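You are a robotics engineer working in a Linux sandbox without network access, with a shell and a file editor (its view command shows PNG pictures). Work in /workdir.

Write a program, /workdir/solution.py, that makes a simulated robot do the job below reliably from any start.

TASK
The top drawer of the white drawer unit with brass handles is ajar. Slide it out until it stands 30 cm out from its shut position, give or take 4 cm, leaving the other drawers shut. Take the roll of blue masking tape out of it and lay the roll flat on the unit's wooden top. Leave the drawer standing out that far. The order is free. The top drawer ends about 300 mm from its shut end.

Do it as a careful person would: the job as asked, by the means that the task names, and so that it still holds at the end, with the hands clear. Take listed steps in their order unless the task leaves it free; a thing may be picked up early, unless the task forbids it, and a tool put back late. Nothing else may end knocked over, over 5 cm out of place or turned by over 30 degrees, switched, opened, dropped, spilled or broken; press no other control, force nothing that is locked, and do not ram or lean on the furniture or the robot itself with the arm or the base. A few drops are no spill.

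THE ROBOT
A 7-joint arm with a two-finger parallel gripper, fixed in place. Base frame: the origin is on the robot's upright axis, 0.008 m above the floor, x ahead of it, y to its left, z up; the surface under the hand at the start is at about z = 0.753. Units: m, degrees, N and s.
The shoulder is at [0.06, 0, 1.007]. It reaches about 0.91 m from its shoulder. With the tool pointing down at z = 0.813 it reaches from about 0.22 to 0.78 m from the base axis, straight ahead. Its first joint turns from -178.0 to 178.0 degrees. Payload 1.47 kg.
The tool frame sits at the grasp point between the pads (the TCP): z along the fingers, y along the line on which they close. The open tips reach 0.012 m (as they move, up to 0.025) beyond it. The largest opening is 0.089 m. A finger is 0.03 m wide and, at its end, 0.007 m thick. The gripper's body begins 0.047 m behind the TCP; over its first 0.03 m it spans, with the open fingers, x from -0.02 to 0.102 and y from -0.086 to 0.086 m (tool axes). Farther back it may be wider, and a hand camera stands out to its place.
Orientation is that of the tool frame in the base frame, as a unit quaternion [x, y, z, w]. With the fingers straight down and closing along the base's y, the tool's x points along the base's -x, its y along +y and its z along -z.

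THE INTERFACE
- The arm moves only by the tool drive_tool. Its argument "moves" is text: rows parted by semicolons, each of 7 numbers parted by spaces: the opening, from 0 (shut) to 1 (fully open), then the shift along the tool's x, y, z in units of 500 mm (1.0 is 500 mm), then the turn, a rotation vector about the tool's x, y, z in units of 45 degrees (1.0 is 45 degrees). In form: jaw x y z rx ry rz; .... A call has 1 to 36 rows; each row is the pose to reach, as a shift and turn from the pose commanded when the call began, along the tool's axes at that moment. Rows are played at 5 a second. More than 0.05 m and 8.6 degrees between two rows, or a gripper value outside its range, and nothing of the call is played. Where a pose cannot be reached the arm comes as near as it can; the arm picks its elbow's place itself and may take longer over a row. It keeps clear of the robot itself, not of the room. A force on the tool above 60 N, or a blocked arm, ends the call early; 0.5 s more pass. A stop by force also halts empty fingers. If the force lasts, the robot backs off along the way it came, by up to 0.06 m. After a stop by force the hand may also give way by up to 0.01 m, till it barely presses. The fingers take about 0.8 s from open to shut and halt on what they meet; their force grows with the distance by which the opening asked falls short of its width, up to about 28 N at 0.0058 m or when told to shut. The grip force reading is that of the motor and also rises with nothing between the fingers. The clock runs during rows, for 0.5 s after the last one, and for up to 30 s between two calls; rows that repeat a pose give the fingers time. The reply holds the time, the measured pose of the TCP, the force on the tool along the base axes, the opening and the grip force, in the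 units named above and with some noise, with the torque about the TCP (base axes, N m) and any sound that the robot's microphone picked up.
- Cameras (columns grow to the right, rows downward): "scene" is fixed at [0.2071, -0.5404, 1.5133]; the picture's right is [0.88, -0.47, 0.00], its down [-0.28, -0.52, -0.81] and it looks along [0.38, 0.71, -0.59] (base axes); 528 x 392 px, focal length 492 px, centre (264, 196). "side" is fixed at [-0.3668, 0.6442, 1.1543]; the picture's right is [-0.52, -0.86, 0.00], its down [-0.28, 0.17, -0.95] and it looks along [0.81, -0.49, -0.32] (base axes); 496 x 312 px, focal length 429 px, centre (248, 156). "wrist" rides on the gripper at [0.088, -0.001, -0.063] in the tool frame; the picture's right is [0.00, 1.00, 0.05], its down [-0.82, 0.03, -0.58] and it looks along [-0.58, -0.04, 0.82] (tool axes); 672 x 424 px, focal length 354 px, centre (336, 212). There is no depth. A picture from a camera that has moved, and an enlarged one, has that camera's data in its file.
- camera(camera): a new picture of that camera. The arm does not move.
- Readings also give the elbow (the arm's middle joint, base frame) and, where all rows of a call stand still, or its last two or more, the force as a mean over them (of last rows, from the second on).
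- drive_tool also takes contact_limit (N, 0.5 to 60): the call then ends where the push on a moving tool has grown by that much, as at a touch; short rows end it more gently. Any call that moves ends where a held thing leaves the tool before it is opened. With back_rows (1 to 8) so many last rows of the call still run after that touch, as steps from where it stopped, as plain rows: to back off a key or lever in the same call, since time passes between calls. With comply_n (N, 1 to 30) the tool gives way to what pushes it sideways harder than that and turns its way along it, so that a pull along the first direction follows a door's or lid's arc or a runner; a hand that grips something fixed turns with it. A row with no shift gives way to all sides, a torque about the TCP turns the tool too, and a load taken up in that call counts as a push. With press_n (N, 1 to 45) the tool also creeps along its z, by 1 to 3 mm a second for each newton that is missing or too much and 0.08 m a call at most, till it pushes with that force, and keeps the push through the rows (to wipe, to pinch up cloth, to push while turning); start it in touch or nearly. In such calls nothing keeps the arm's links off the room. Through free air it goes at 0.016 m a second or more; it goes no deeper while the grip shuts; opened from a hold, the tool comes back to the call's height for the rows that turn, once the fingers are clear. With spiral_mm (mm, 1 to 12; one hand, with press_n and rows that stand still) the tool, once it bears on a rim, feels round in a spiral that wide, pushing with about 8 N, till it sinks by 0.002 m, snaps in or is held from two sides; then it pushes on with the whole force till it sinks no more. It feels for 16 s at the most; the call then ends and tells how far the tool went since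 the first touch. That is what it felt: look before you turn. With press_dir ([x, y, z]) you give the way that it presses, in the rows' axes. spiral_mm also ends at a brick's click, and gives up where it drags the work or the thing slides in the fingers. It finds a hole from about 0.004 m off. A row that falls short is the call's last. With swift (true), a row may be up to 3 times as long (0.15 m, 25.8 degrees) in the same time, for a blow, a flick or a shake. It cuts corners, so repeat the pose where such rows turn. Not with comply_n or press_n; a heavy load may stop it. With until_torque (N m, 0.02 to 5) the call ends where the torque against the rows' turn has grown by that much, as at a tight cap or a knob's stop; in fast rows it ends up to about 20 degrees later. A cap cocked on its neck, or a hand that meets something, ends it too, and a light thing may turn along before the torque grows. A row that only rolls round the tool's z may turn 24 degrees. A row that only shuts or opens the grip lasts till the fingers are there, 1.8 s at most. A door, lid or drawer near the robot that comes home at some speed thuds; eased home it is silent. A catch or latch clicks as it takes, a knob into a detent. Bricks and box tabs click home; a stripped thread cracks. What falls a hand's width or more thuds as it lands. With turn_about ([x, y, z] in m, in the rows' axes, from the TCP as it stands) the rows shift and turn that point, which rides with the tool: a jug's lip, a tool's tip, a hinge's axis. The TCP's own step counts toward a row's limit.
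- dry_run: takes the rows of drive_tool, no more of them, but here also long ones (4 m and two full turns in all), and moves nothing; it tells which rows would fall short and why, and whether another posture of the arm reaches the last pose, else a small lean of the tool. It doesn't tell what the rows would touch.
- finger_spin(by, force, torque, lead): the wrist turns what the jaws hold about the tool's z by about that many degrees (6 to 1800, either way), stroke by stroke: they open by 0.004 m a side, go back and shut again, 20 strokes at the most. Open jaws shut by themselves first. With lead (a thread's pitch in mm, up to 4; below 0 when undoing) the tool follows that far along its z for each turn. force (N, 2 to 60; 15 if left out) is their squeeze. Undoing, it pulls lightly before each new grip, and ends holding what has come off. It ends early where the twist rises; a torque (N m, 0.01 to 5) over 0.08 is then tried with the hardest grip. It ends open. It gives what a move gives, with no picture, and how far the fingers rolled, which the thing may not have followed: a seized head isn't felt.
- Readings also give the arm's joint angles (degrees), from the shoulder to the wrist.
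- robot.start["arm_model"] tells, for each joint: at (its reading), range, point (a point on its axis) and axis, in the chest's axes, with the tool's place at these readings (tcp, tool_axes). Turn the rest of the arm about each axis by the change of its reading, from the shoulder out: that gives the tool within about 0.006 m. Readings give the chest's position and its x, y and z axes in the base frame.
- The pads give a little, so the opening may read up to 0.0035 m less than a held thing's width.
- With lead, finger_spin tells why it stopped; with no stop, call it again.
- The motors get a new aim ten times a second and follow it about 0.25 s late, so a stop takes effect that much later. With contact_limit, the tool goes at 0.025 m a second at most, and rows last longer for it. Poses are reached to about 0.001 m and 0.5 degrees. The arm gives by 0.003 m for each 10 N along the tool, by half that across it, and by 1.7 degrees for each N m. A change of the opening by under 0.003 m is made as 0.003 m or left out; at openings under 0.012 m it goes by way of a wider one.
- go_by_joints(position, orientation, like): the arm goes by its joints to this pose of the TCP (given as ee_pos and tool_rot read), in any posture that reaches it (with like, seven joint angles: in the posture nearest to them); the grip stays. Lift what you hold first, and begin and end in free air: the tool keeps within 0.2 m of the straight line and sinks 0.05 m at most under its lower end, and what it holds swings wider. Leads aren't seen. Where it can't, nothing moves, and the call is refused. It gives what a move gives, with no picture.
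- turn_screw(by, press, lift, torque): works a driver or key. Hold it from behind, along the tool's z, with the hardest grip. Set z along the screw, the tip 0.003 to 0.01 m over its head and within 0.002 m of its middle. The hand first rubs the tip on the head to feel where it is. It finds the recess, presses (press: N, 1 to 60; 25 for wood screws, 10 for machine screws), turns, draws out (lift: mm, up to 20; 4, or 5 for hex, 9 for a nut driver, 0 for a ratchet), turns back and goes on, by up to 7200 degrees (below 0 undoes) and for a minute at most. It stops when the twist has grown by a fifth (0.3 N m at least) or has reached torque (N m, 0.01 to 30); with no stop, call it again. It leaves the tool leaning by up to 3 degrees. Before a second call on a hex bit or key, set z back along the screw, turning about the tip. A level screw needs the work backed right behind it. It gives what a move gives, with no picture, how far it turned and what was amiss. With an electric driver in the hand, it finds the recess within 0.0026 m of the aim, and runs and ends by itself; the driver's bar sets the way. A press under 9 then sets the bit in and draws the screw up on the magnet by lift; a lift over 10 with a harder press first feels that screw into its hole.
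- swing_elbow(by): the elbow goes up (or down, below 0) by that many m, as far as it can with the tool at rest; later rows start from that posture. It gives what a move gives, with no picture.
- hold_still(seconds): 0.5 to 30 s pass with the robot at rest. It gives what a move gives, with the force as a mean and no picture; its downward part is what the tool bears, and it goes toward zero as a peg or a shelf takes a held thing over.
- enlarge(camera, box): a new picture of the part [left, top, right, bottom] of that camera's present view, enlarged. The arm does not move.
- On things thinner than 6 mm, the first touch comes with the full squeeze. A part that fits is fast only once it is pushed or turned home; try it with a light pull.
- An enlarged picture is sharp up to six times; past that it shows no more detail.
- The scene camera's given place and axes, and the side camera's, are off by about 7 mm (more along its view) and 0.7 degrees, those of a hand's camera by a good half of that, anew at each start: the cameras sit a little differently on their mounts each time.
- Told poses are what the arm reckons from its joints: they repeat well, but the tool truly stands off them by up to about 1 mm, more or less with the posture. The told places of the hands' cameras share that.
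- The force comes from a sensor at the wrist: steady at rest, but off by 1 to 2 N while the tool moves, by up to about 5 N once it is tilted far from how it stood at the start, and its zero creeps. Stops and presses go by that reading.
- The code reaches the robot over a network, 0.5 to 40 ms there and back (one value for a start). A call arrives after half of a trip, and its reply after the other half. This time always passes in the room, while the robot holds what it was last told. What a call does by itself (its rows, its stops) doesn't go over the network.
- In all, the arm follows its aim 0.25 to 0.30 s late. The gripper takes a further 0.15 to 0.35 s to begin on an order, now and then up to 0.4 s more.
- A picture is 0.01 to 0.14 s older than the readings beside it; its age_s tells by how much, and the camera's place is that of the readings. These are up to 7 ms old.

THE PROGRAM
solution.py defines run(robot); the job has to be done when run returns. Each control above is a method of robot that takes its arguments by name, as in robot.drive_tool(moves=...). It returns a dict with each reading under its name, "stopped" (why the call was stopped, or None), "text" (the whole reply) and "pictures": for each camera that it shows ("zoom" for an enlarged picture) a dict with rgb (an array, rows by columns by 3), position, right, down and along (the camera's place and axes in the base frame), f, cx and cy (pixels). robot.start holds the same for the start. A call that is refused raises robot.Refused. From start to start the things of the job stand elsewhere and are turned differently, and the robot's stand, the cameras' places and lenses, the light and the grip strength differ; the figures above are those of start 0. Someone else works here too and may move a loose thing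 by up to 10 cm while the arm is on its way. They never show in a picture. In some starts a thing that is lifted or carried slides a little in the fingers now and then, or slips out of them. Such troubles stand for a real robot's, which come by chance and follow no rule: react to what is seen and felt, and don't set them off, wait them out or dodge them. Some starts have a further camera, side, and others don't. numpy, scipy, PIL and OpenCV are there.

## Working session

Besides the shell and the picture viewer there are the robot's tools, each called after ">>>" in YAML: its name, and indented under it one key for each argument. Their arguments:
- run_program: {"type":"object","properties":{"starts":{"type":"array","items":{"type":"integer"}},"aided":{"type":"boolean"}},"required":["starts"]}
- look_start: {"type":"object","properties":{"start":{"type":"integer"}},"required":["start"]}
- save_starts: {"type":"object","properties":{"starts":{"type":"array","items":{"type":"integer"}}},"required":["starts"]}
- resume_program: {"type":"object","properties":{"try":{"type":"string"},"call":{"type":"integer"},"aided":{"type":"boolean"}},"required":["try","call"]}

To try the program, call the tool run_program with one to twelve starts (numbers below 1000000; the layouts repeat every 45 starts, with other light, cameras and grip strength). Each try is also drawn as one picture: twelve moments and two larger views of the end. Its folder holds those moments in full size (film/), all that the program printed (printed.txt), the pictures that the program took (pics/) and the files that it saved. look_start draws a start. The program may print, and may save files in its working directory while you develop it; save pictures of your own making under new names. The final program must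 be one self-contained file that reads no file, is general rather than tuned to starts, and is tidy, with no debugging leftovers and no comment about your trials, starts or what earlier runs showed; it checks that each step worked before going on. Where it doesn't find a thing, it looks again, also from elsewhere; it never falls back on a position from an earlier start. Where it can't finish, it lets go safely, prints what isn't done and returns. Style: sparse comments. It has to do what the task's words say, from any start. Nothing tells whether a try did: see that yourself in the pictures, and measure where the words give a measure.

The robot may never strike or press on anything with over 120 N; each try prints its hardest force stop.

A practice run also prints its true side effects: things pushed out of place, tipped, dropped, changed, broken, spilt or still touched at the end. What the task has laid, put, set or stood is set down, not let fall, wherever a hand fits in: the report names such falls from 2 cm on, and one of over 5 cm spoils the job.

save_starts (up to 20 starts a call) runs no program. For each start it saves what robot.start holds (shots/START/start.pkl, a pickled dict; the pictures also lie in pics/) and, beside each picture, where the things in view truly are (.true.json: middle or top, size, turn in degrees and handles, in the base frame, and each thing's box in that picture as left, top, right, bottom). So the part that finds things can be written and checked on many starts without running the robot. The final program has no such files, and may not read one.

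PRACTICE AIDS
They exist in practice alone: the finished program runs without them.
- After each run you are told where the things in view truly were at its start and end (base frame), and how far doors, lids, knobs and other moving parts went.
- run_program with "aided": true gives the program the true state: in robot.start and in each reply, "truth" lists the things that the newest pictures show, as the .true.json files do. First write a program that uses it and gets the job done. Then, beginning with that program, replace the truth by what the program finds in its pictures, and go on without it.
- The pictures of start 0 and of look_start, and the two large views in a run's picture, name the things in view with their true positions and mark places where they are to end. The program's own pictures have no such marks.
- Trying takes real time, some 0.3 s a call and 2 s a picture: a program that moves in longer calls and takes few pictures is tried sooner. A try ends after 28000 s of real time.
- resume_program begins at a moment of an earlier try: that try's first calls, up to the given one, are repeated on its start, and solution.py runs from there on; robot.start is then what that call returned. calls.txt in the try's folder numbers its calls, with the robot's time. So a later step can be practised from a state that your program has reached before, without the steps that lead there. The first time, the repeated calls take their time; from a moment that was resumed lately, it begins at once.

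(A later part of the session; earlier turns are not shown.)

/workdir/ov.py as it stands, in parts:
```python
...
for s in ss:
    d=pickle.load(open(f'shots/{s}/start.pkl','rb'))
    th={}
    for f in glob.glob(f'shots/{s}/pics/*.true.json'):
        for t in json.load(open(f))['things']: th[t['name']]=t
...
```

View /workdir/pics/ov_scene_0.png

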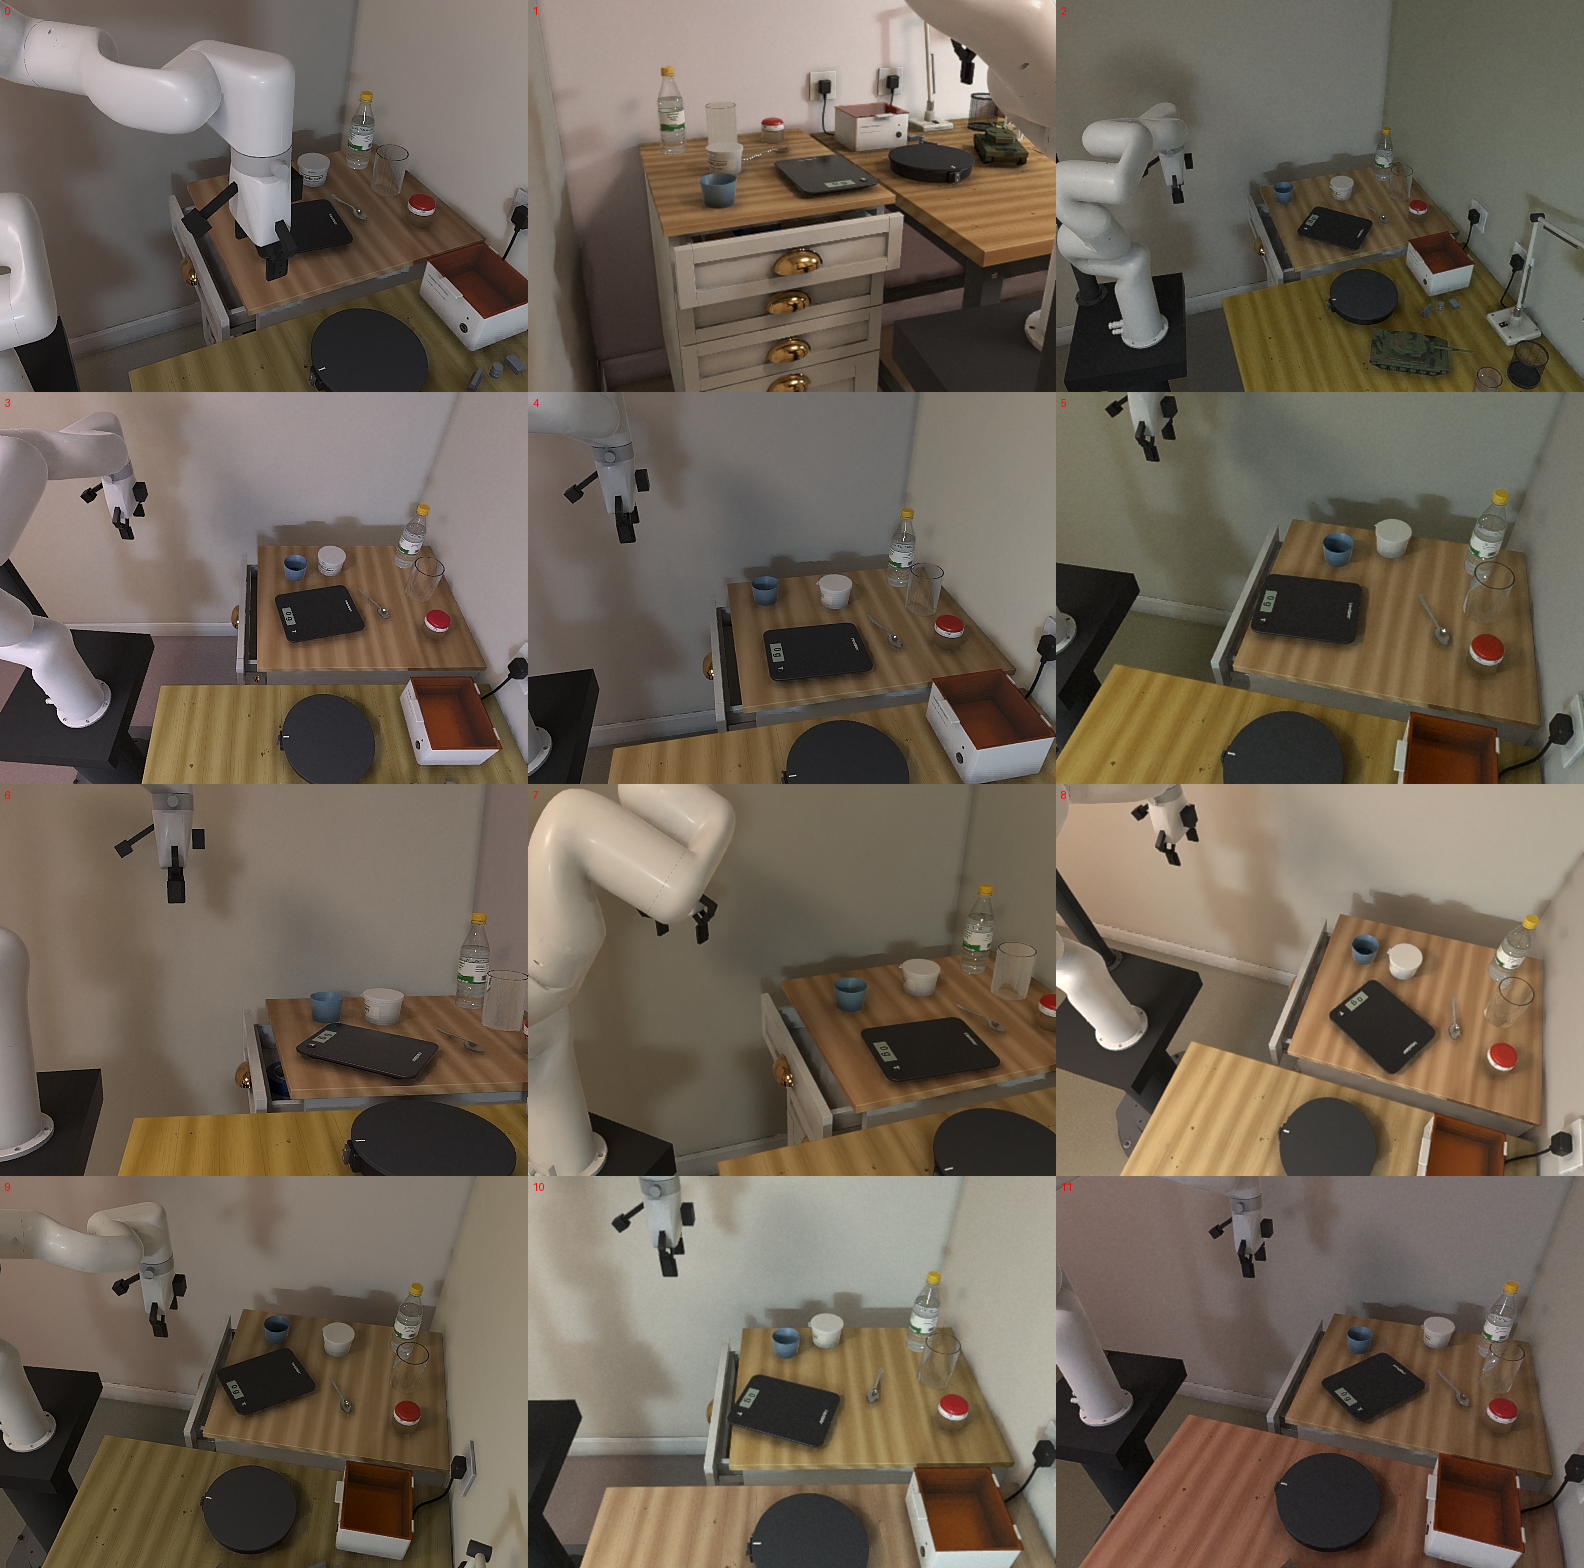

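View /workdir/pics/ov_wrist_0.png

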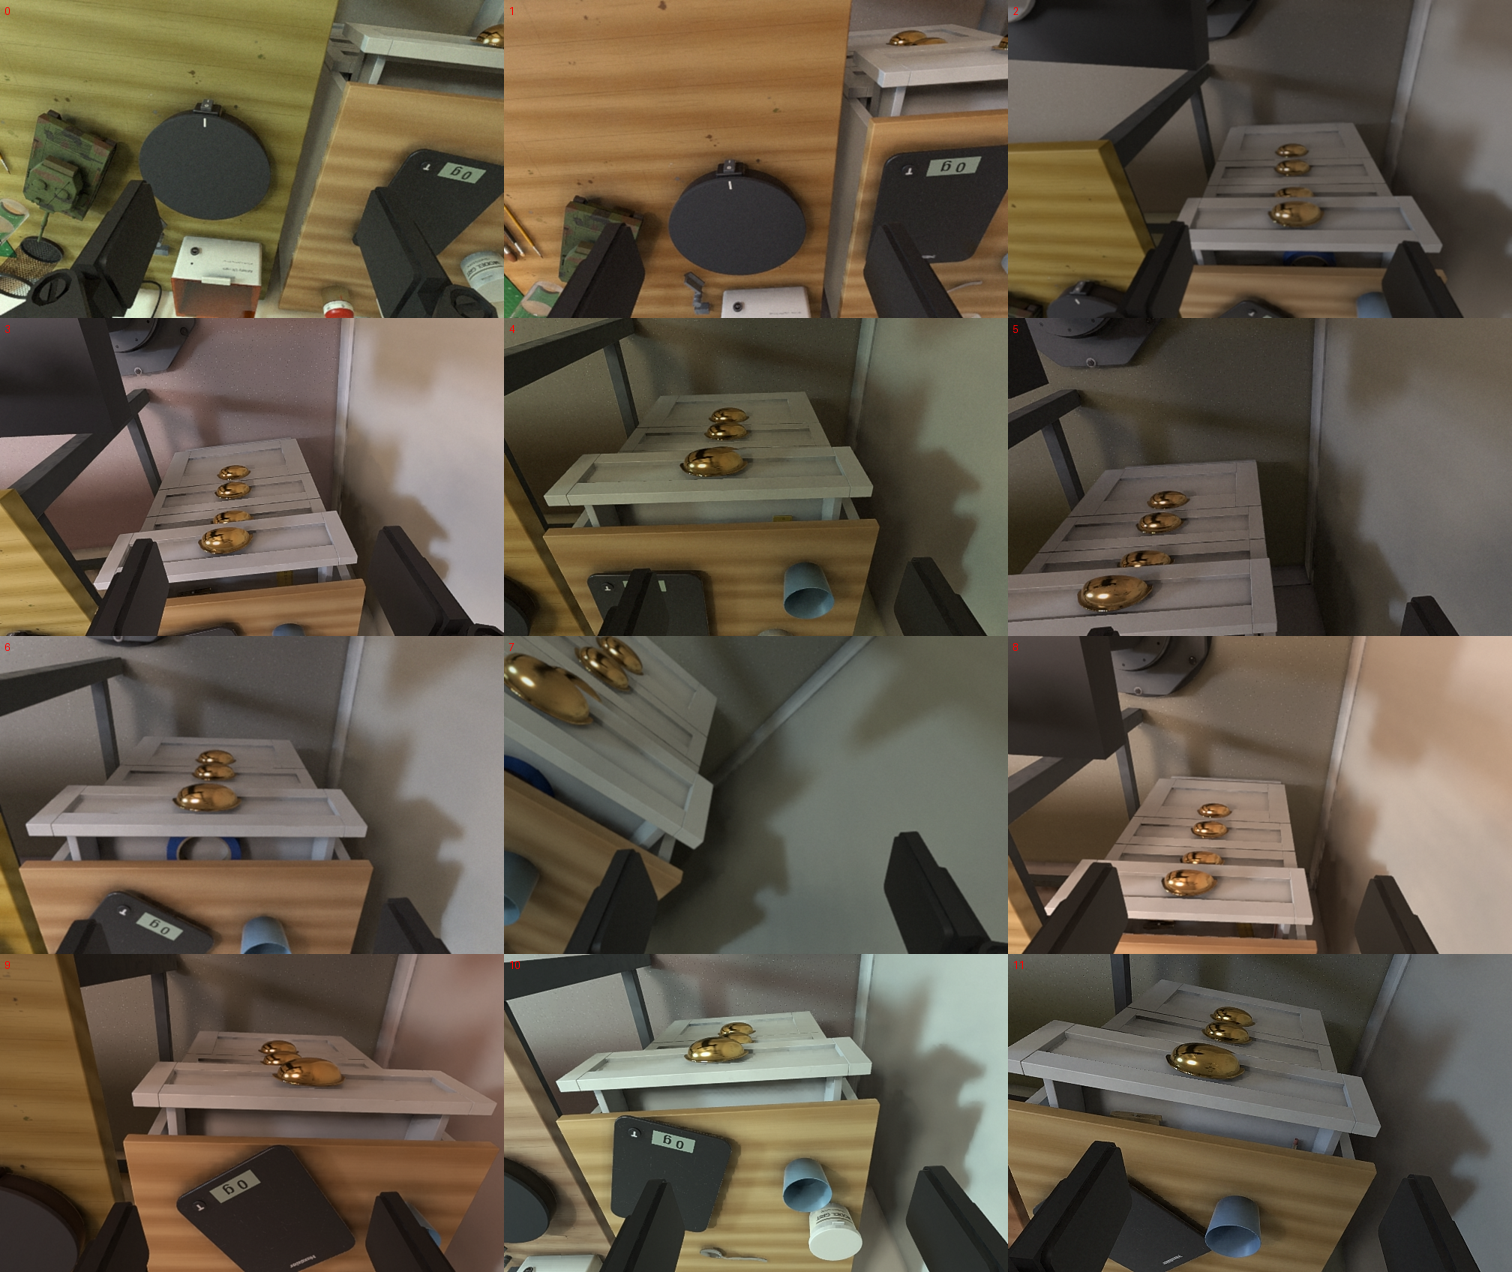

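View /workdir/pics/ov_side_0.png

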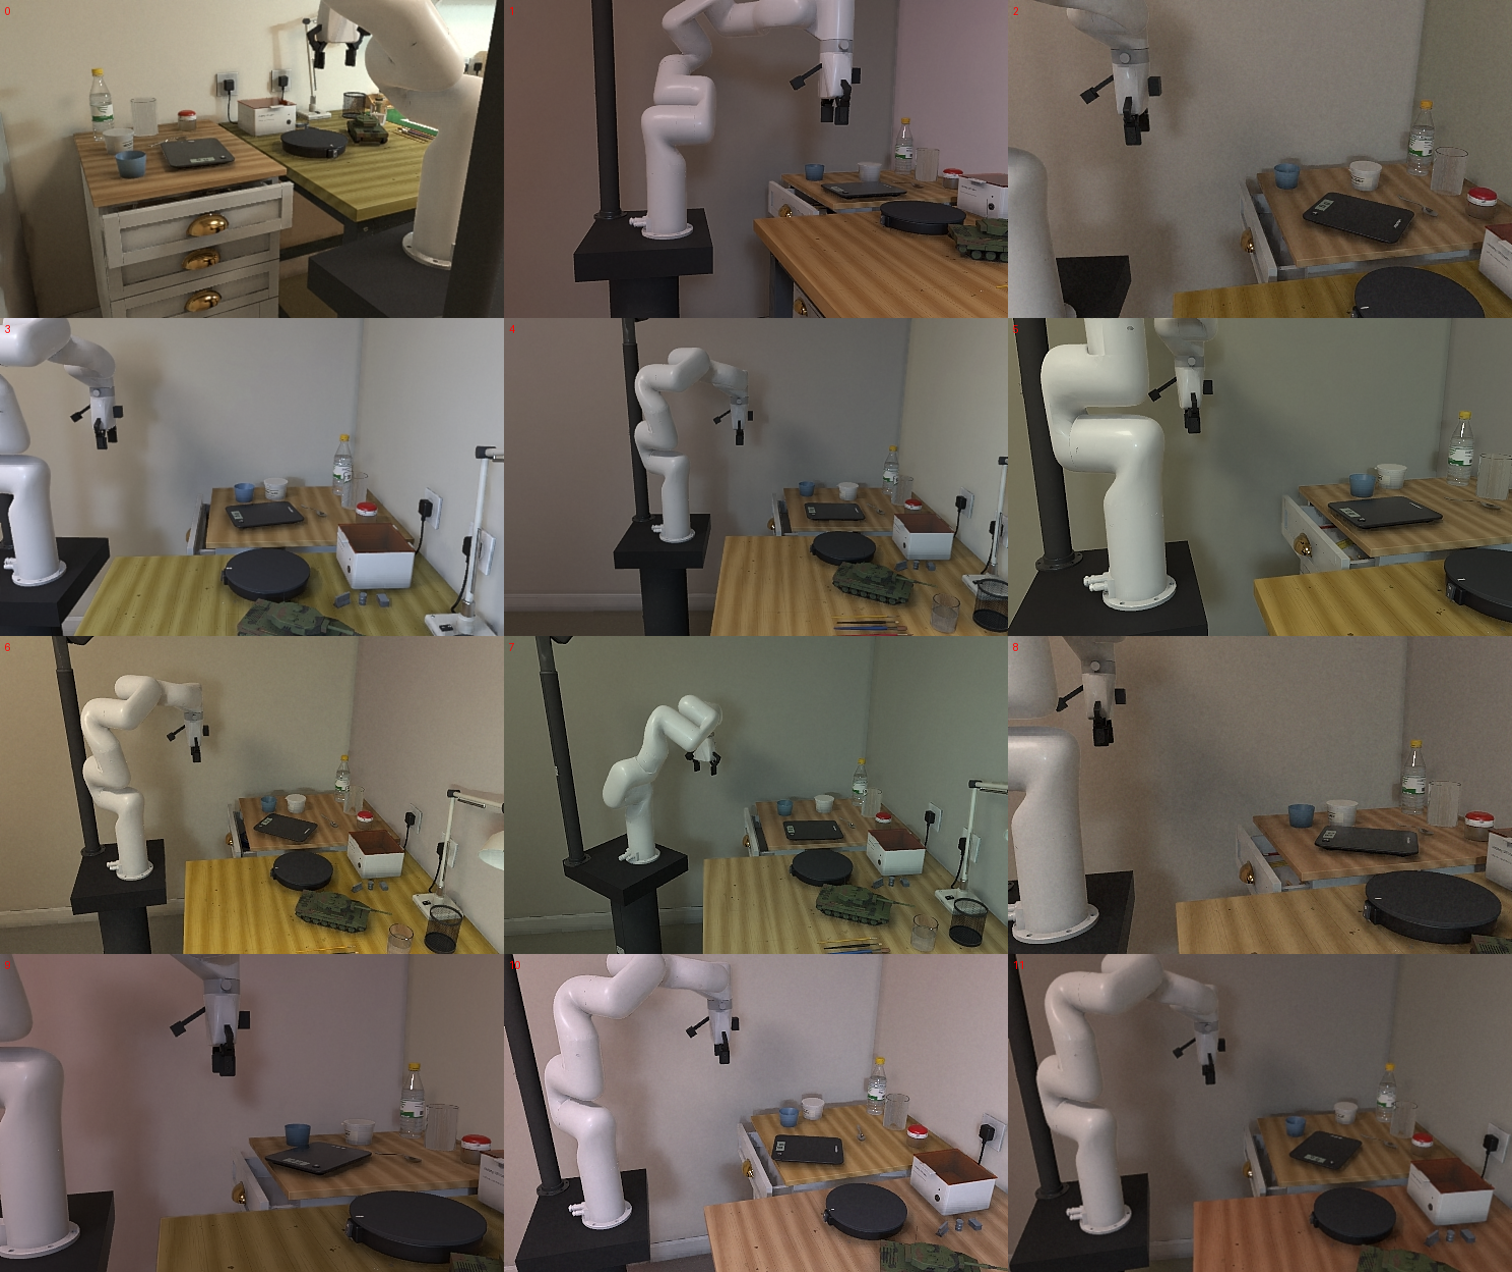

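```bash
cd /workdir; cat > solution.py <<'E'
import numpy as np, pickle
from scipy.spatial.transform import Rotation as Rot
def down(yaw, pitch=0):
    R0=np.diag([-1.,1,-1])
    return Rot.from_euler('z',yaw,degrees=True).as_matrix()@Rot.from_euler('y',pitch,degrees=True).as_matrix()@R0
class Arm:
    def __init__(s,robot):
        s.r=robot; s.last=robot.start; s.jaw=1.0
    @property
    def p(s): return np.array(s.last['ee_pos'])
    @property
    def R(s): return Rot.from_quat(s.last['tool_rot']).as_matrix()
    def go(s,p=None,R=None,jaw=None,step=0.04,**kw):
        p=s.p if p is None else np.array(p); R=s.R if R is None else R
        if jaw is not None: s.jaw=jaw
        d=s.R.T@(p-s.p); rv=Rot.from_matrix(s.R.T@R).as_rotvec(degrees=True)
        n=int(min(36,max(1,np.ceil(np.linalg.norm(d)/step),np.ceil(np.linalg.norm(rv)/7))))
        rows='; '.join(' '.join('%.5f'%v for v in [s.jaw,*(d*k/n/.5),*(rv*k/n/45)]) for k in range(1,n+1))
        s.last=s.r.drive_tool(moves=rows,**kw)
        print('go',np.round(p,3),'->',s.last['text'].replace('\n',' | '), list(s.last['pictures']))
        return s.last
def run(robot):
    T={t['name']:t for t in robot.start['truth']} if isinstance(robot.start['truth'],list) else robot.start['truth']
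    print(T)
    u=T['top of the drawer unit']; yaw=u['yaw']+90
    a=np.array([np.cos(np.radians(yaw)),np.sin(np.radians(yaw)),0]); b=np.array([-a[1],a[0],0]); Z=np.array([0,0,1.])
    O=np.array(u['top'])-0.27*a
    W=lambda x,y,z: O+x*a+y*b+z*Z
    A=Arm(robot)
    A.go(W(-.15,0,.28),down(yaw))
    A.go(W(-.0,0,.28),down(yaw,25))
    A.go(W(.1,0,.30),down(yaw,15))
    A.go(W(.05,0,.2),down(yaw,0))
    A.go(W(-.025,0,.1),down(yaw,0),jaw=0)
    def zoom():
        for c in ['scene','side']:
            P=robot.start['pictures'][c]; d=A.p+[0,0,.06]-P['position']; z=d@P['along']
            x=P['cx']+P['f']*d@P['right']/z; y=P['cy']+P['f']*d@P['down']/z; r=P['f']*.13/z
            try: robot.enlarge(camera=c,box=[int(x-r),int(y-r),int(x+r),int(y+r)])
            except robot.Refused as e: print(e)
    zoom()
    A.go(W(-.025,0,.1),down(yaw+90,0),jaw=0)
    zoom()
    A.go(jaw=.45)
    zoom()
E
```

```text
(no output)
```

>>> run_program:
  starts: [6]
  aided: true

```text
start 6: the program ran to its end; ended at 15 s after 13 calls; force stops 0; side effects: none; picture: runs/003_start6/film.png
truly, at the start (base frame, m): top drawer middle [0.654, 0.243, 0.681], slid to 0.06 (shut 0.0, open 0.475); masking tape middle [0.537, 0.246, 0.682], turned -15.0 degrees; top of the drawer unit top [0.787, 0.234, 0.774], turned -94.0 degrees; kitchen scale tare button middle [0.544, 0.147, 0.793], slid to -0.0 (shut 0.0, open 0.002); weighing cup middle [0.623, 0.333, 0.799], turned -77.0 degrees
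truly, at the end (base frame, m): top drawer middle [0.654, 0.243, 0.681], slid to 0.06 (shut 0.0, open 0.475); masking tape middle [0.537, 0.246, 0.682], turned -15.0 degrees; top of the drawer unit top [0.787, 0.234, 0.774], turned -94.0 degrees; kitchen scale tare button middle [0.544, 0.147, 0.793], slid to -0.0 (shut 0.0, open 0.002); weighing cup middle [0.623, 0.333, 0.799], turned -77.0 degrees; kitchen scale middle [0.645, 0.132, 0.783], turned -131.0 degrees; model grit tub lid middle [0.738, 0.311, 0.829], turned -118.0 degrees; model grit tub middle [0.741, 0.31, 0.802], turned -118.0 degrees; teaspoon middle [0.842, 0.169, 0.781], turned -84.0 degrees; turntable switch middle [0.514, -0.162, 0.775], turned to -7.0 degrees (shut -7.0, open 7.0)
truly, parts that move: top drawer slides from 0 (shut) to 475 (open) mm: 60 at the start, 60 to 60 on the way, 60 at the end; kitchen scale tare button slides from 0 (shut) to 2 (open) mm: -0 at the start, -0 to -0 on the way, -0 at the end; turntable switch turns from -7 (shut) to 7 (open) degrees: -7 at the start, -7 to -7 on the way, -7 at the end
.0888 | finger_force: 0.0 | joint angles: [23.5, 51.8, -8.6, 21.8, 16.2, 124.2, -151.8] | elbow: [0.304, 0.097, 1.1469] | out of reach, approached as far as the arm can: row 2 (row 2: the arm is stretched; short by 0.013 m and 1.0 degrees) | joints allow a turn about the tool's z of: [330.0, -30.0] | chest position: [0.0, -0.0003, 1.0071] | chest axes: [[1.0, 0.0, -0.0001], [0.0, 1.0, 0.0], [0.0001, 0.0, 1.0]] []
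go [0.568 0.249 0.974] -> clock: 6.7 | ee_pos: [0.5678, 0.2487, 0.9741] | tool_rot: [0.039, 0.999, 0.001, 0.001] | force: [0.2, -0.1, 0.0] | torque: [0.02, 0.03, 0.01] | grip_width: 0.0888 | finger_force: 0.1 | joint angles: [39.9, 18.8, -16.3, 92.4, 5.6, 69.4, -153.2] | elbow: [0.1791, 0.0801, 1.2681] | joints allow a turn about the tool's z of: [360.0, -20.0] | chest position: [-0.0001, -0.0003, 1.0071] | chest axes: [[1.0, 0.0, 0.0], [0.0, 1.0, 0.0], [0.0, 0.0, 1.0]] []
go [0.493 0.255 0.874] -> clock: 8.7 | ee_pos: [0.493, 0.2551, 0.8742] | tool_rot: [0.033, 0.999, -0.001, -0.003] | force: [0.4, 0.0, 0.0] | torque: [0.0, 0.06, 0.01] | grip_width: 0.0 | finger_force: 22.1 | joint angles: [43.1, 12.9, -13.3, 117.3, 3.9, 50.5, -148.5] | elbow: [0.1521, 0.07, 1.2812] | joints allow a turn about the tool's z of: [360.0, -30.0] | chest position: [-0.0001, -0.0003, 1.0071] | chest axes: [[1.0, 0.0, 0.0], [0.0, 1.0, 0.0], [0.0, 0.0, 1.0]] []
go [0.493 0.255 0.874] -> clock: 12.6 | ee_pos: [0.4922, 0.254, 0.8733] | tool_rot: [-0.594, 0.804, -0.002, 0.0] | force: [0.1, -0.2, -0.1] | torque: [0.02, 0.02, 0.01] | grip_width: 0.0 | finger_force: 22.1 | joint angles: [-33.9, 91.6, 107.5, 111.2, -85.2, 106.9, -175.1] | elbow: [0.3308, -0.1219, 1.015] | out of reach, approached as far as the arm can: row 12 (row 12: joint 7 at its end (1 is at the shoulder); short by 0.0 m and 6.0 degrees) | joints allow a turn about the tool's z of: [350.0, 0.0] | chest position: [-0.0001, -0.0003, 1.0071] | chest axes: [[1.0, 0.0, 0.0], [0.0, 1.0, 0.0], [0.0, 0.0, 1.0]] []
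go [0.492 0.254 0.873] -> clock: 14.9 | ee_pos: [0.4921, 0.254, 0.8733] | tool_rot: [-0.594, 0.804, -0.001, 0.0] | force: [0.3, 0.0, 0.0] | mean force: [0.24, 0.01, -0.1] | torque: [0.0, 0.04, 0.01] | grip_width: 0.04 | finger_force: 0.0 | joint angles: [-33.9, 91.5, 107.4, 111.2, -85.1, 106.9, -175.1] | elbow: [0.3308, -0.1219, 1.015] | joints allow a turn about the tool's z of: [350.0, 0.0] | chest position: [-0.0001, -0.0003, 1.0071] | chest axes: [[1.0, 0.0, 0.0], [0.0, 1.0, 0.0], [0.0, 0.0, 1.0]] []
```

```bash
cd /workdir; ls -R runs/003_start6; cat runs/003_start6/calls.txt | cut -c1-200; cut -c1-900 runs/003_start6/printed.txt | head -5
```

```text
runs/003_start6:
calls.txt
film
film.png
pics
printed.txt
solution.py

runs/003_start6/film:
00_0s.png
01_0s.png
02_7s.png
03_7s.png
04_7s.png
05_7s.png
06_13s.png
07_13s.png
08_13s.png
09_13s.png
10_15s.png
11_15s.png

runs/003_start6/pics:
000_scene.json
000_scene.png
000_side.json
000_side.png
000_wrist.json
000_wrist.png
007_zoom.json
007_zoom.png
008_zoom.json
008_zoom.png
011_zoom.json
011_zoom.png
012_zoom.json
012_zoom.png
014_zoom.json
014_zoom.png
015_zoom.json
015_zoom.png
1 1.0 s drive_tool
2 3.3 s drive_tool
3 4.4 s drive_tool
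4 6.7 s drive_tool
5 8.7 s drive_tool
6 8.7 s enlarge
7 8.7 s enlarge
8 12.6 s drive_tool
9 12.7 s enlarge
10 12.7 s enlarge
11 14.9 s drive_tool
12 15.0 s enlarge
13 15.0 s enlarge
{'top drawer': {'name': 'top drawer', 'centre': [0.654, 0.243, 0.681], 'handles': [[0.42, 0.261, 0.692]], 'moves': 'slides', 'axis': [-1.0, 0.07, 0.0], 'now': 0.06, 'shut_open': [0.0, 0.475]}, 'masking tape': {'name': 'masking tape', 'centre': [0.537, 0.246, 0.682], 'size': [0.119, 0.119, 0.026], 'yaw': -15.0, 'tilt': 0, 'foot_top_z': [0.669, 0.695]}, 'top of the drawer unit': {'name': 'top of the drawer unit', 'top': [0.787, 0.234, 0.774], 'size': [0.44, 0.54], 'yaw': -94.0}, 'kitchen scale tare button': {'name': 'kitchen scale tare button', 'centre': [0.544, 0.147, 0.793], 'handles': [[0.544, 0.147, 0.795]], 'moves': 'slides', 'axis': [0.0, 0.0, -1.0], 'now': -0.0, 'shut_open': [0.0, 0.002]}, 'weighing cup': {'name': 'weighing cup', 'centre': [0.623, 0.333, 0.799], 'size': [0.072, 0.072, 0.05], 'yaw': -77.0, 'tilt': 0, 'foot_top_z': [0.774, 0.825]}}
go [0.368 0.263 1.054] -> clock: 1.0 | ee_pos: [0.3682, 0.2626, 1.0536] | tool_rot: [0.034, 0.999, 0.0, 0.0] | force: [0.1, -0.4, 0.0] | torque: [0.07, 0.01, 0.01] | grip_width: 0.0888 | finger_force: 0.1 | joint angles: [44.9, -14.5, -3.9, 117.7, -1.0, 76.7, -134.8] | elbow: [0.0471, -0.018, 1.304] | joints allow a turn about the tool's z of: [320.0, -40.0] | chest position: [-0.0001, -0.0003, 1.0071] | chest axes: [[1.0, 0.0, 0.0], [0.0, 1.0, 0.0], [0.0, 0.0, 1.0]] []
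go [0.518 0.253 1.054] -> clock: 3.3 | ee_pos: [0.517, 0.2536, 1.0555] | tool_rot: [0.033, 0.976, 0.009, -0.217] | force: [0.5, 0.0, -0.1] | torque: [0.01, 0.08, -0.01] | grip_width: 0.0888 | finger_force: 0.0 | joint angles: [29.9, 32.7, -11.7, 57.1, 17.3, 113.5, -153.7] | elbow: [0.24, 0.091, 1.2261] | joints allow a turn about the tool's z of: [350.0, -20.0] | chest position: [-0.0001, -0.0003, 1.0071] | chest axes: [[1.0, 0.0, 0.0], [0.0, 1.0, 0.0], [0.0, 0.0, 1.0]] []
go [0.617 0.246 1.074] -> clock: 4.4 | ee_pos: [0.5717, 0.2483, 1.0635] | tool_rot: [0.034, 0.985, 0.003, -0.168] | force: [0.3, -0.2, -0.7] | torque: [0.04, 0.07, 0.01] | grip_width: 0.0888 | finger_force: 0.0 | joint angles: [23.5, 51.8, -8.6, 21.8, 16.2, 124.2, -151.8] | elbow: [0.304, 0.097, 1.1469] | out of reach, approached as far as the arm can: row 2 (row 2: the arm is stretched; short by 0.013 m and 1.0 degrees) | joints allow a turn about the tool's z of: [330.0, -30.0] | chest position: [0.0, -0.0003, 1.0071] | chest axes: [[1.0, 0.0, -0.0001], [0.0, 1.0, 0.0], [0.0001, 0.0, 1.0]] []
go [0.568 0.249 0.974] -> clock: 6.7 | ee_pos: [0.5678, 0.2487, 0.9741] | tool_rot: [0.039, 0.999, 0.001, 0.001] | force: [0.2, -0.1, 0.0] | torque: [0.02, 0.03, 0.01] | grip_width: 0.0888 | finger_force: 0.1 | joint angles: [39.9, 18.8, -16.3, 92.4, 5.6, 69.4, -153.2] | elbow: [0.1791, 0.0801, 1.2681] | joints allow a turn about the tool's z of: [360.0, -20.0] | chest position: [-0.0001, -0.0003, 1.0071] | chest axes: [[1.0, 0.0, 0.0], [0.0, 1.0, 0.0], [0.0, 0.0, 1.0]] []
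```

View /workdir/runs/003_start6/film.png

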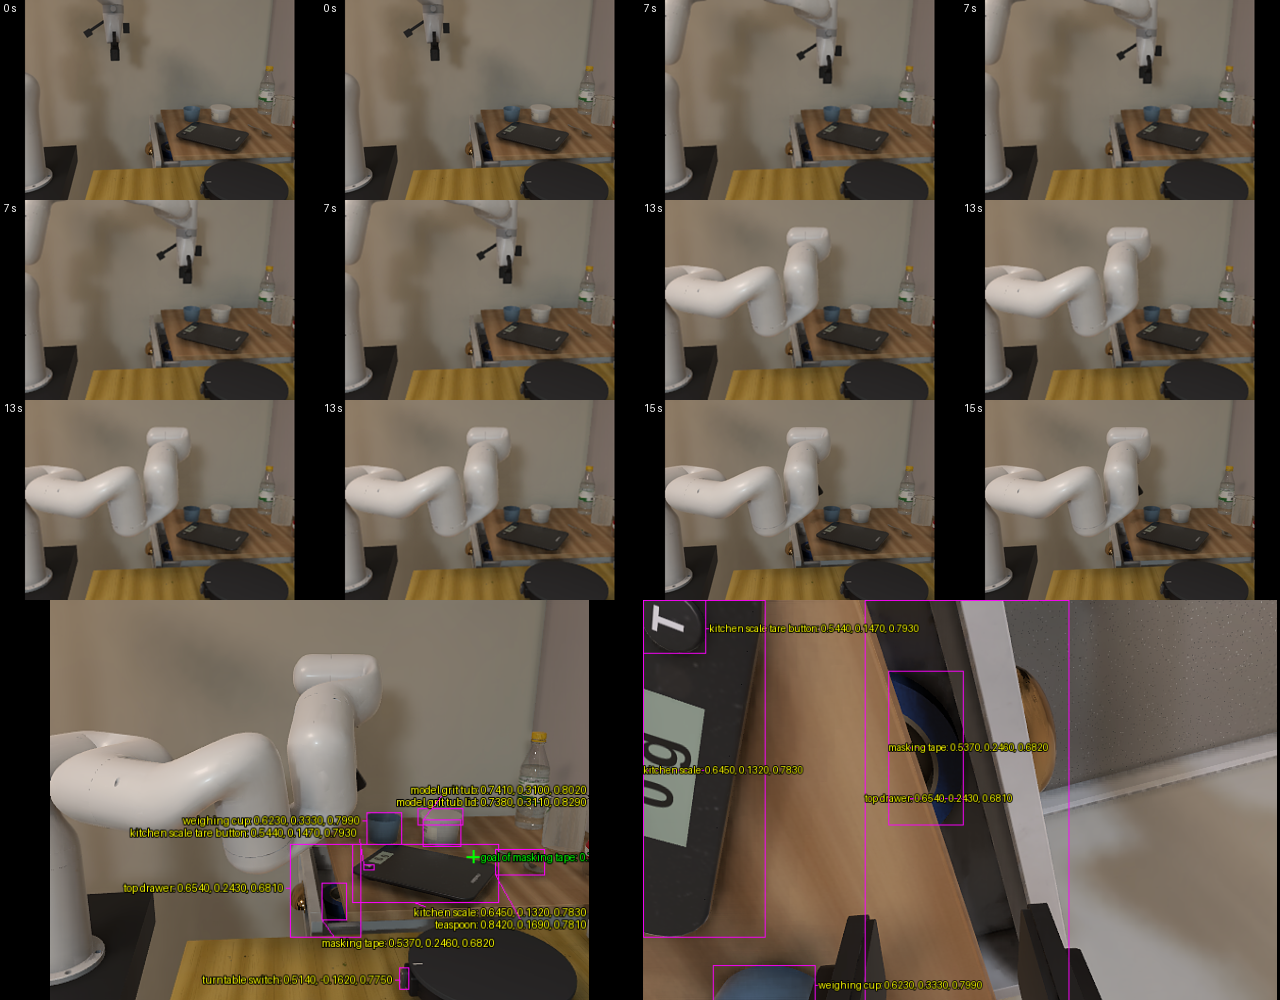

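```bash
cd /workdir; cat > dev.py <<'E'
import json,glob,pickle,numpy as np,os,cv2
from PIL import Image,ImageDraw
def load_start(s):
    d=pickle.load(open(f'shots/{s}/start.pkl','rb'))
    th={}
    for f in glob.glob(f'shots/{s}/pics/*.true.json'):
        for t in json.load(open(f))['things']: th[t['name']]=t
    return d,th
def true_frame(th):
    t=th['top drawer']; h=np.array(t['handles'][0])
    if 'top of the drawer unit' in th:
        c=np.array(th['top of the drawer unit']['top']); yaw=np.arctan2(c[1]-h[1],c[0]-h[0])
    else:
        yaw=np.arctan2(t['centre'][1]-h[1],t['centre'][0]-h[0]); c=h+[.368*np.cos(yaw),.368*np.sin(yaw),.0825]
    a=np.array([np.cos(yaw),np.sin(yaw),0])
    return c-.27*a,yaw
def loadpic(p):
    P=json.load(open(p.replace('.png','.json'))); P={k:np.array(v) if isinstance(v,list) else v for k,v in P.items()}
    P['rgb']=np.array(Image.open(p).convert('RGB')); return P
def proj(P,X):
    d=np.asarray(X)-P['position']; z=d@P['along']
    return np.stack([P['cx']+P['f']*(d@P['right'])/z,P['cy']+P['f']*(d@P['down'])/z],-1)
def W(O,yaw,q):
    c,s=np.cos(yaw),np.sin(yaw); return O+np.asarray(q)@np.array([[c,s,0],[-s,c,0],[0,0,1]])
def rect(P,O,yaw,xr,yr,z=0,res=.002):
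    xs=np.arange(xr[1],xr[0],-res); ys=np.arange(yr[1],yr[0],-res)
    X,Y=np.meshgrid(xs,ys,indexing='ij')
    uv=proj(P,W(O,yaw,np.stack([X,Y,X*0+z],-1))).astype(np.float32)-.5
    return cv2.remap(P['rgb'],uv[...,0],uv[...,1],cv2.INTER_LINEAR)
def sheet(ims,cols,path,labels=None):
    h=max(i.shape[0] for i in ims); w=max(i.shape[1] for i in ims)
    im=Image.new('RGB',(w*cols,h*((len(ims)+cols-1)//cols)))
    for i,a in enumerate(ims):
        a=Image.fromarray(a).convert('RGB')
        if labels: ImageDraw.Draw(a).text((3,3),str(labels[i]),fill='red')
        im.paste(a,(i%cols*w,i//cols*h))
    im.save(path)
E
cat > t1.py <<'E'
from dev import *
ims=[]
for s in range(30):
    d,th=load_start(s); O,yaw=true_frame(th)
    P=min([d['pictures'][c] for c in ('scene','side')],key=lambda P:P['along'][2])
    im=rect(P,O,yaw,(-.08,.56),(-.25,.25),res=.0022).copy()
    c,sn=np.cos(yaw),np.sin(yaw); v=np.array([.06,0])-O[:2]; x,y=v@[c,sn],v@[-sn,c]
    print(s,np.round([x,y],3),np.round(np.degrees(yaw),1),d['joint angles'],d['arm_model']['point'][0],d['chest position'])
    for r in (.70,.76): cv2.circle(im,(int((.25-y)/.0022),int((.56-x)/.0022)),int(r/.0022),(0,255,0),1)
    cv2.circle(im,(30,30),int(.06/.0022),(0,0,255),1)
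    ims.append(im)
sheet(ims,8,'pics/tops.png',list(range(30)))
sheet([np.array(Image.open(f'runs/003_start6/pics/{n}_zoom.png').convert('RGB')) for n in ('007','008')],2,'pics/z.png')
E
python3 t1.py; cat runs/003_start6/pics/007_zoom.json
```

```text
0 [-0.444 -0.312] -5.8 [-97.0, -47.3, 61.6, 118.2, 40.2, 89.3, 133.9] [0.06, 0.0, 0.0] [-0.0, -0.0001, 1.0072]
1 [-0.476 -0.254] 4.5 [-98.8, -47.2, 62.1, 118.9, 40.5, 88.5, 131.8] [0.06, 0.0, 0.0] [-0.0001, -0.0001, 1.007]
2 [-0.482 -0.316] 6.5 [69.8, -25.1, -0.9, 138.9, -0.4, 66.1, -110.8] [0.06, 0.0, 0.0] [0.0001, 0.0001, 1.0071]
3 [-0.444 -0.306] 4.4 [80.5, -15.8, 0.0, 127.9, 0.0, 67.8, -99.5] [0.06, 0.0, 0.0] [-0.0001, 0.0001, 1.0068]
4 [-0.435 -0.248] -1.1 [53.6, -17.5, 1.0, 124.6, 0.2, 72.9, -125.5] [0.06, 0.0, 0.0] [0.0, 0.0001, 1.007]
5 [-0.456 -0.225] -2.0 [69.2, -5.1, 1.9, 120.9, 0.2, 64.2, -109.1] [0.06, 0.0, 0.0] [0.0, -0.0001, 1.007]
6 [-0.438 -0.287] -4.2 [49.0, -15.9, 1.3, 119.4, 0.3, 76.5, -129.9] [0.06, 0.0, 0.0] [-0.0001, -0.0003, 1.0071]
7 [-0.487 -0.177] -47.9 [85.4, -38.9, -66.1, 126.6, -36.4, 75.0, -144.0] [0.06, 0.0, 0.0] [-0.0, 0.0002, 1.007]
8 [-0.447 -0.287] 0.3 [83.6, -15.2, 0.5, 125.8, 0.1, 69.4, -96.1] [0.06, 0.0, 0.0] [0.0, 0.0, 1.0069]
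9 [-0.455 -0.286] -3.9 [66.4, -22.4, -34.5, 129.0, -13.2, 70.3, -141.5] [0.06, 0.0, 0.0] [0.0, -0.0001, 1.007]
10 [-0.511 -0.226] -0.6 [37.9, 1.4, 2.1, 100.3, -0.1, 78.3, -139.9] [0.06, 0.0, 0.0] [0.0001, -0.0, 1.007]
11 [-0.483 -0.296] -5.0 [46.0, -2.3, 1.0, 114.3, 0.1, 68.0, -132.9] [0.06, 0.0, 0.0] [0.0, 0.0, 1.0071]
12 [-0.452 -0.239] -49.3 [-84.1, 36.6, 100.7, 115.7, -37.2, 75.6, -150.2] [0.06, 0.0, 0.0] [-0.0001, 0.0001, 1.0071]
13 [-0.456 -0.215] -47.3 [85.4, -40.9, -60.1, 118.3, -34.7, 85.9, -144.6] [0.06, 0.0, 0.0] [-0.0, 0.0001, 1.0069]
14 [-0.511 -0.246] 3.7 [44.8, 2.2, 1.4, 102.3, -0.1, 75.5, -133.9] [0.06, 0.0, 0.0] [0.0001, -0.0001, 1.0069]
15 [-0.502 -0.29 ] -1.0 [45.9, -26.5, -4.8, 139.6, -2.3, 67.0, -137.4] [0.06, 0.0, 0.0] [0.0, -0.0001, 1.0068]
16 [-0.498 -0.266] -4.4 [-37.9, -13.7, 11.8, 122.9, 3.0, 70.6, 152.5] [0.06, 0.0, 0.0] [-0.0001, 0.0, 1.0071]
17 [-0.528 -0.223] -41.1 [-27.7, -22.1, 5.2, 125.2, 2.0, 76.9, 156.7] [0.06, 0.0, 0.0] [-0.0, -0.0, 1.0071]
18 [-0.453 -0.272] -6.7 [92.4, -43.3, -62.1, 120.4, -37.5, 84.9, -137.6] [0.06, 0.0, 0.0] [0.0001, -0.0001, 1.0069]
19 [-0.518 -0.241] -48.2 [-33.5, 0.8, -2.9, 106.3, 0.0, 72.9, 143.6] [0.06, 0.0, 0.0] [-0.0, -0.0002, 1.0069]
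20 [-0.459 -0.236] -2.2 [30.8, 1.7, 5.6, 109.3, -0.2, 69.0, -143.6] [0.06, 0.0, 0.0] [-0.0002, -0.0001, 1.007]
21 [-0.503 -0.24 ] 3.6 [30.1, 1.1, 4.4, 107.9, -0.1, 70.9, -145.6] [0.06, 0.0, 0.0] [0.0, 0.0001, 1.0071]
22 [-0.508 -0.278] -1.2 [64.4, -15.7, 0.0, 132.3, 0.0, 63.4, -115.6] [0.06, 0.0, 0.0] [-0.0, -0.0002, 1.0071]
23 [-0.504 -0.312] 3.4 [38.6, -0.7, 1.0, 115.0, 0.0, 65.7, -140.4] [0.06, 0.0, 0.0] [-0.0, -0.0, 1.0071]
24 [-0.474 -0.277] 6.5 [68.2, -35.2, -42.8, 129.0, -23.6, 79.3, -144.3] [0.06, 0.0, 0.0] [-0.0001, -0.0, 1.0068]
25 [-0.463 -0.271] -6.4 [-29.3, -22.5, 5.0, 125.4, 2.0, 77.1, 155.0] [0.06, 0.0, 0.0] [0.0, 0.0001, 1.007]
26 [-0.49 -0.18] -42.4 [-70.1, -13.2, 0.2, 129.5, 0.1, 63.7, 110.1] [0.06, 0.0, 0.0] [-0.0, -0.0001, 1.007]
27 [-0.468 -0.244] -0.2 [72.4, 3.7, 0.5, 112.0, 0.0, 64.2, -107.1] [0.06, 0.0, 0.0] [0.0001, 0.0001, 1.007]
28 [-0.471 -0.301] 5.3 [83.7, -23.7, 0.9, 135.7, 0.4, 67.9, -95.7] [0.06, 0.0, 0.0] [0.0, 0.0002, 1.007]
29 [-0.44  -0.293] -0.8 [-96.0, -49.8, 64.1, 122.3, 43.5, 86.4, 133.6] [0.06, 0.0, 0.0] [-0.0001, -0.0001, 1.0071]
{"position": [0.3215, -0.7307, 1.1734], "right": [0.9871, -0.1602, 0.0], "down": [-0.0423, -0.2608, -0.9645], "along": [0.1545, 0.952, -0.2642], "f": 1552.2, "cx": 248.1, "cy": 247.9, "age_s": 0.08}
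```

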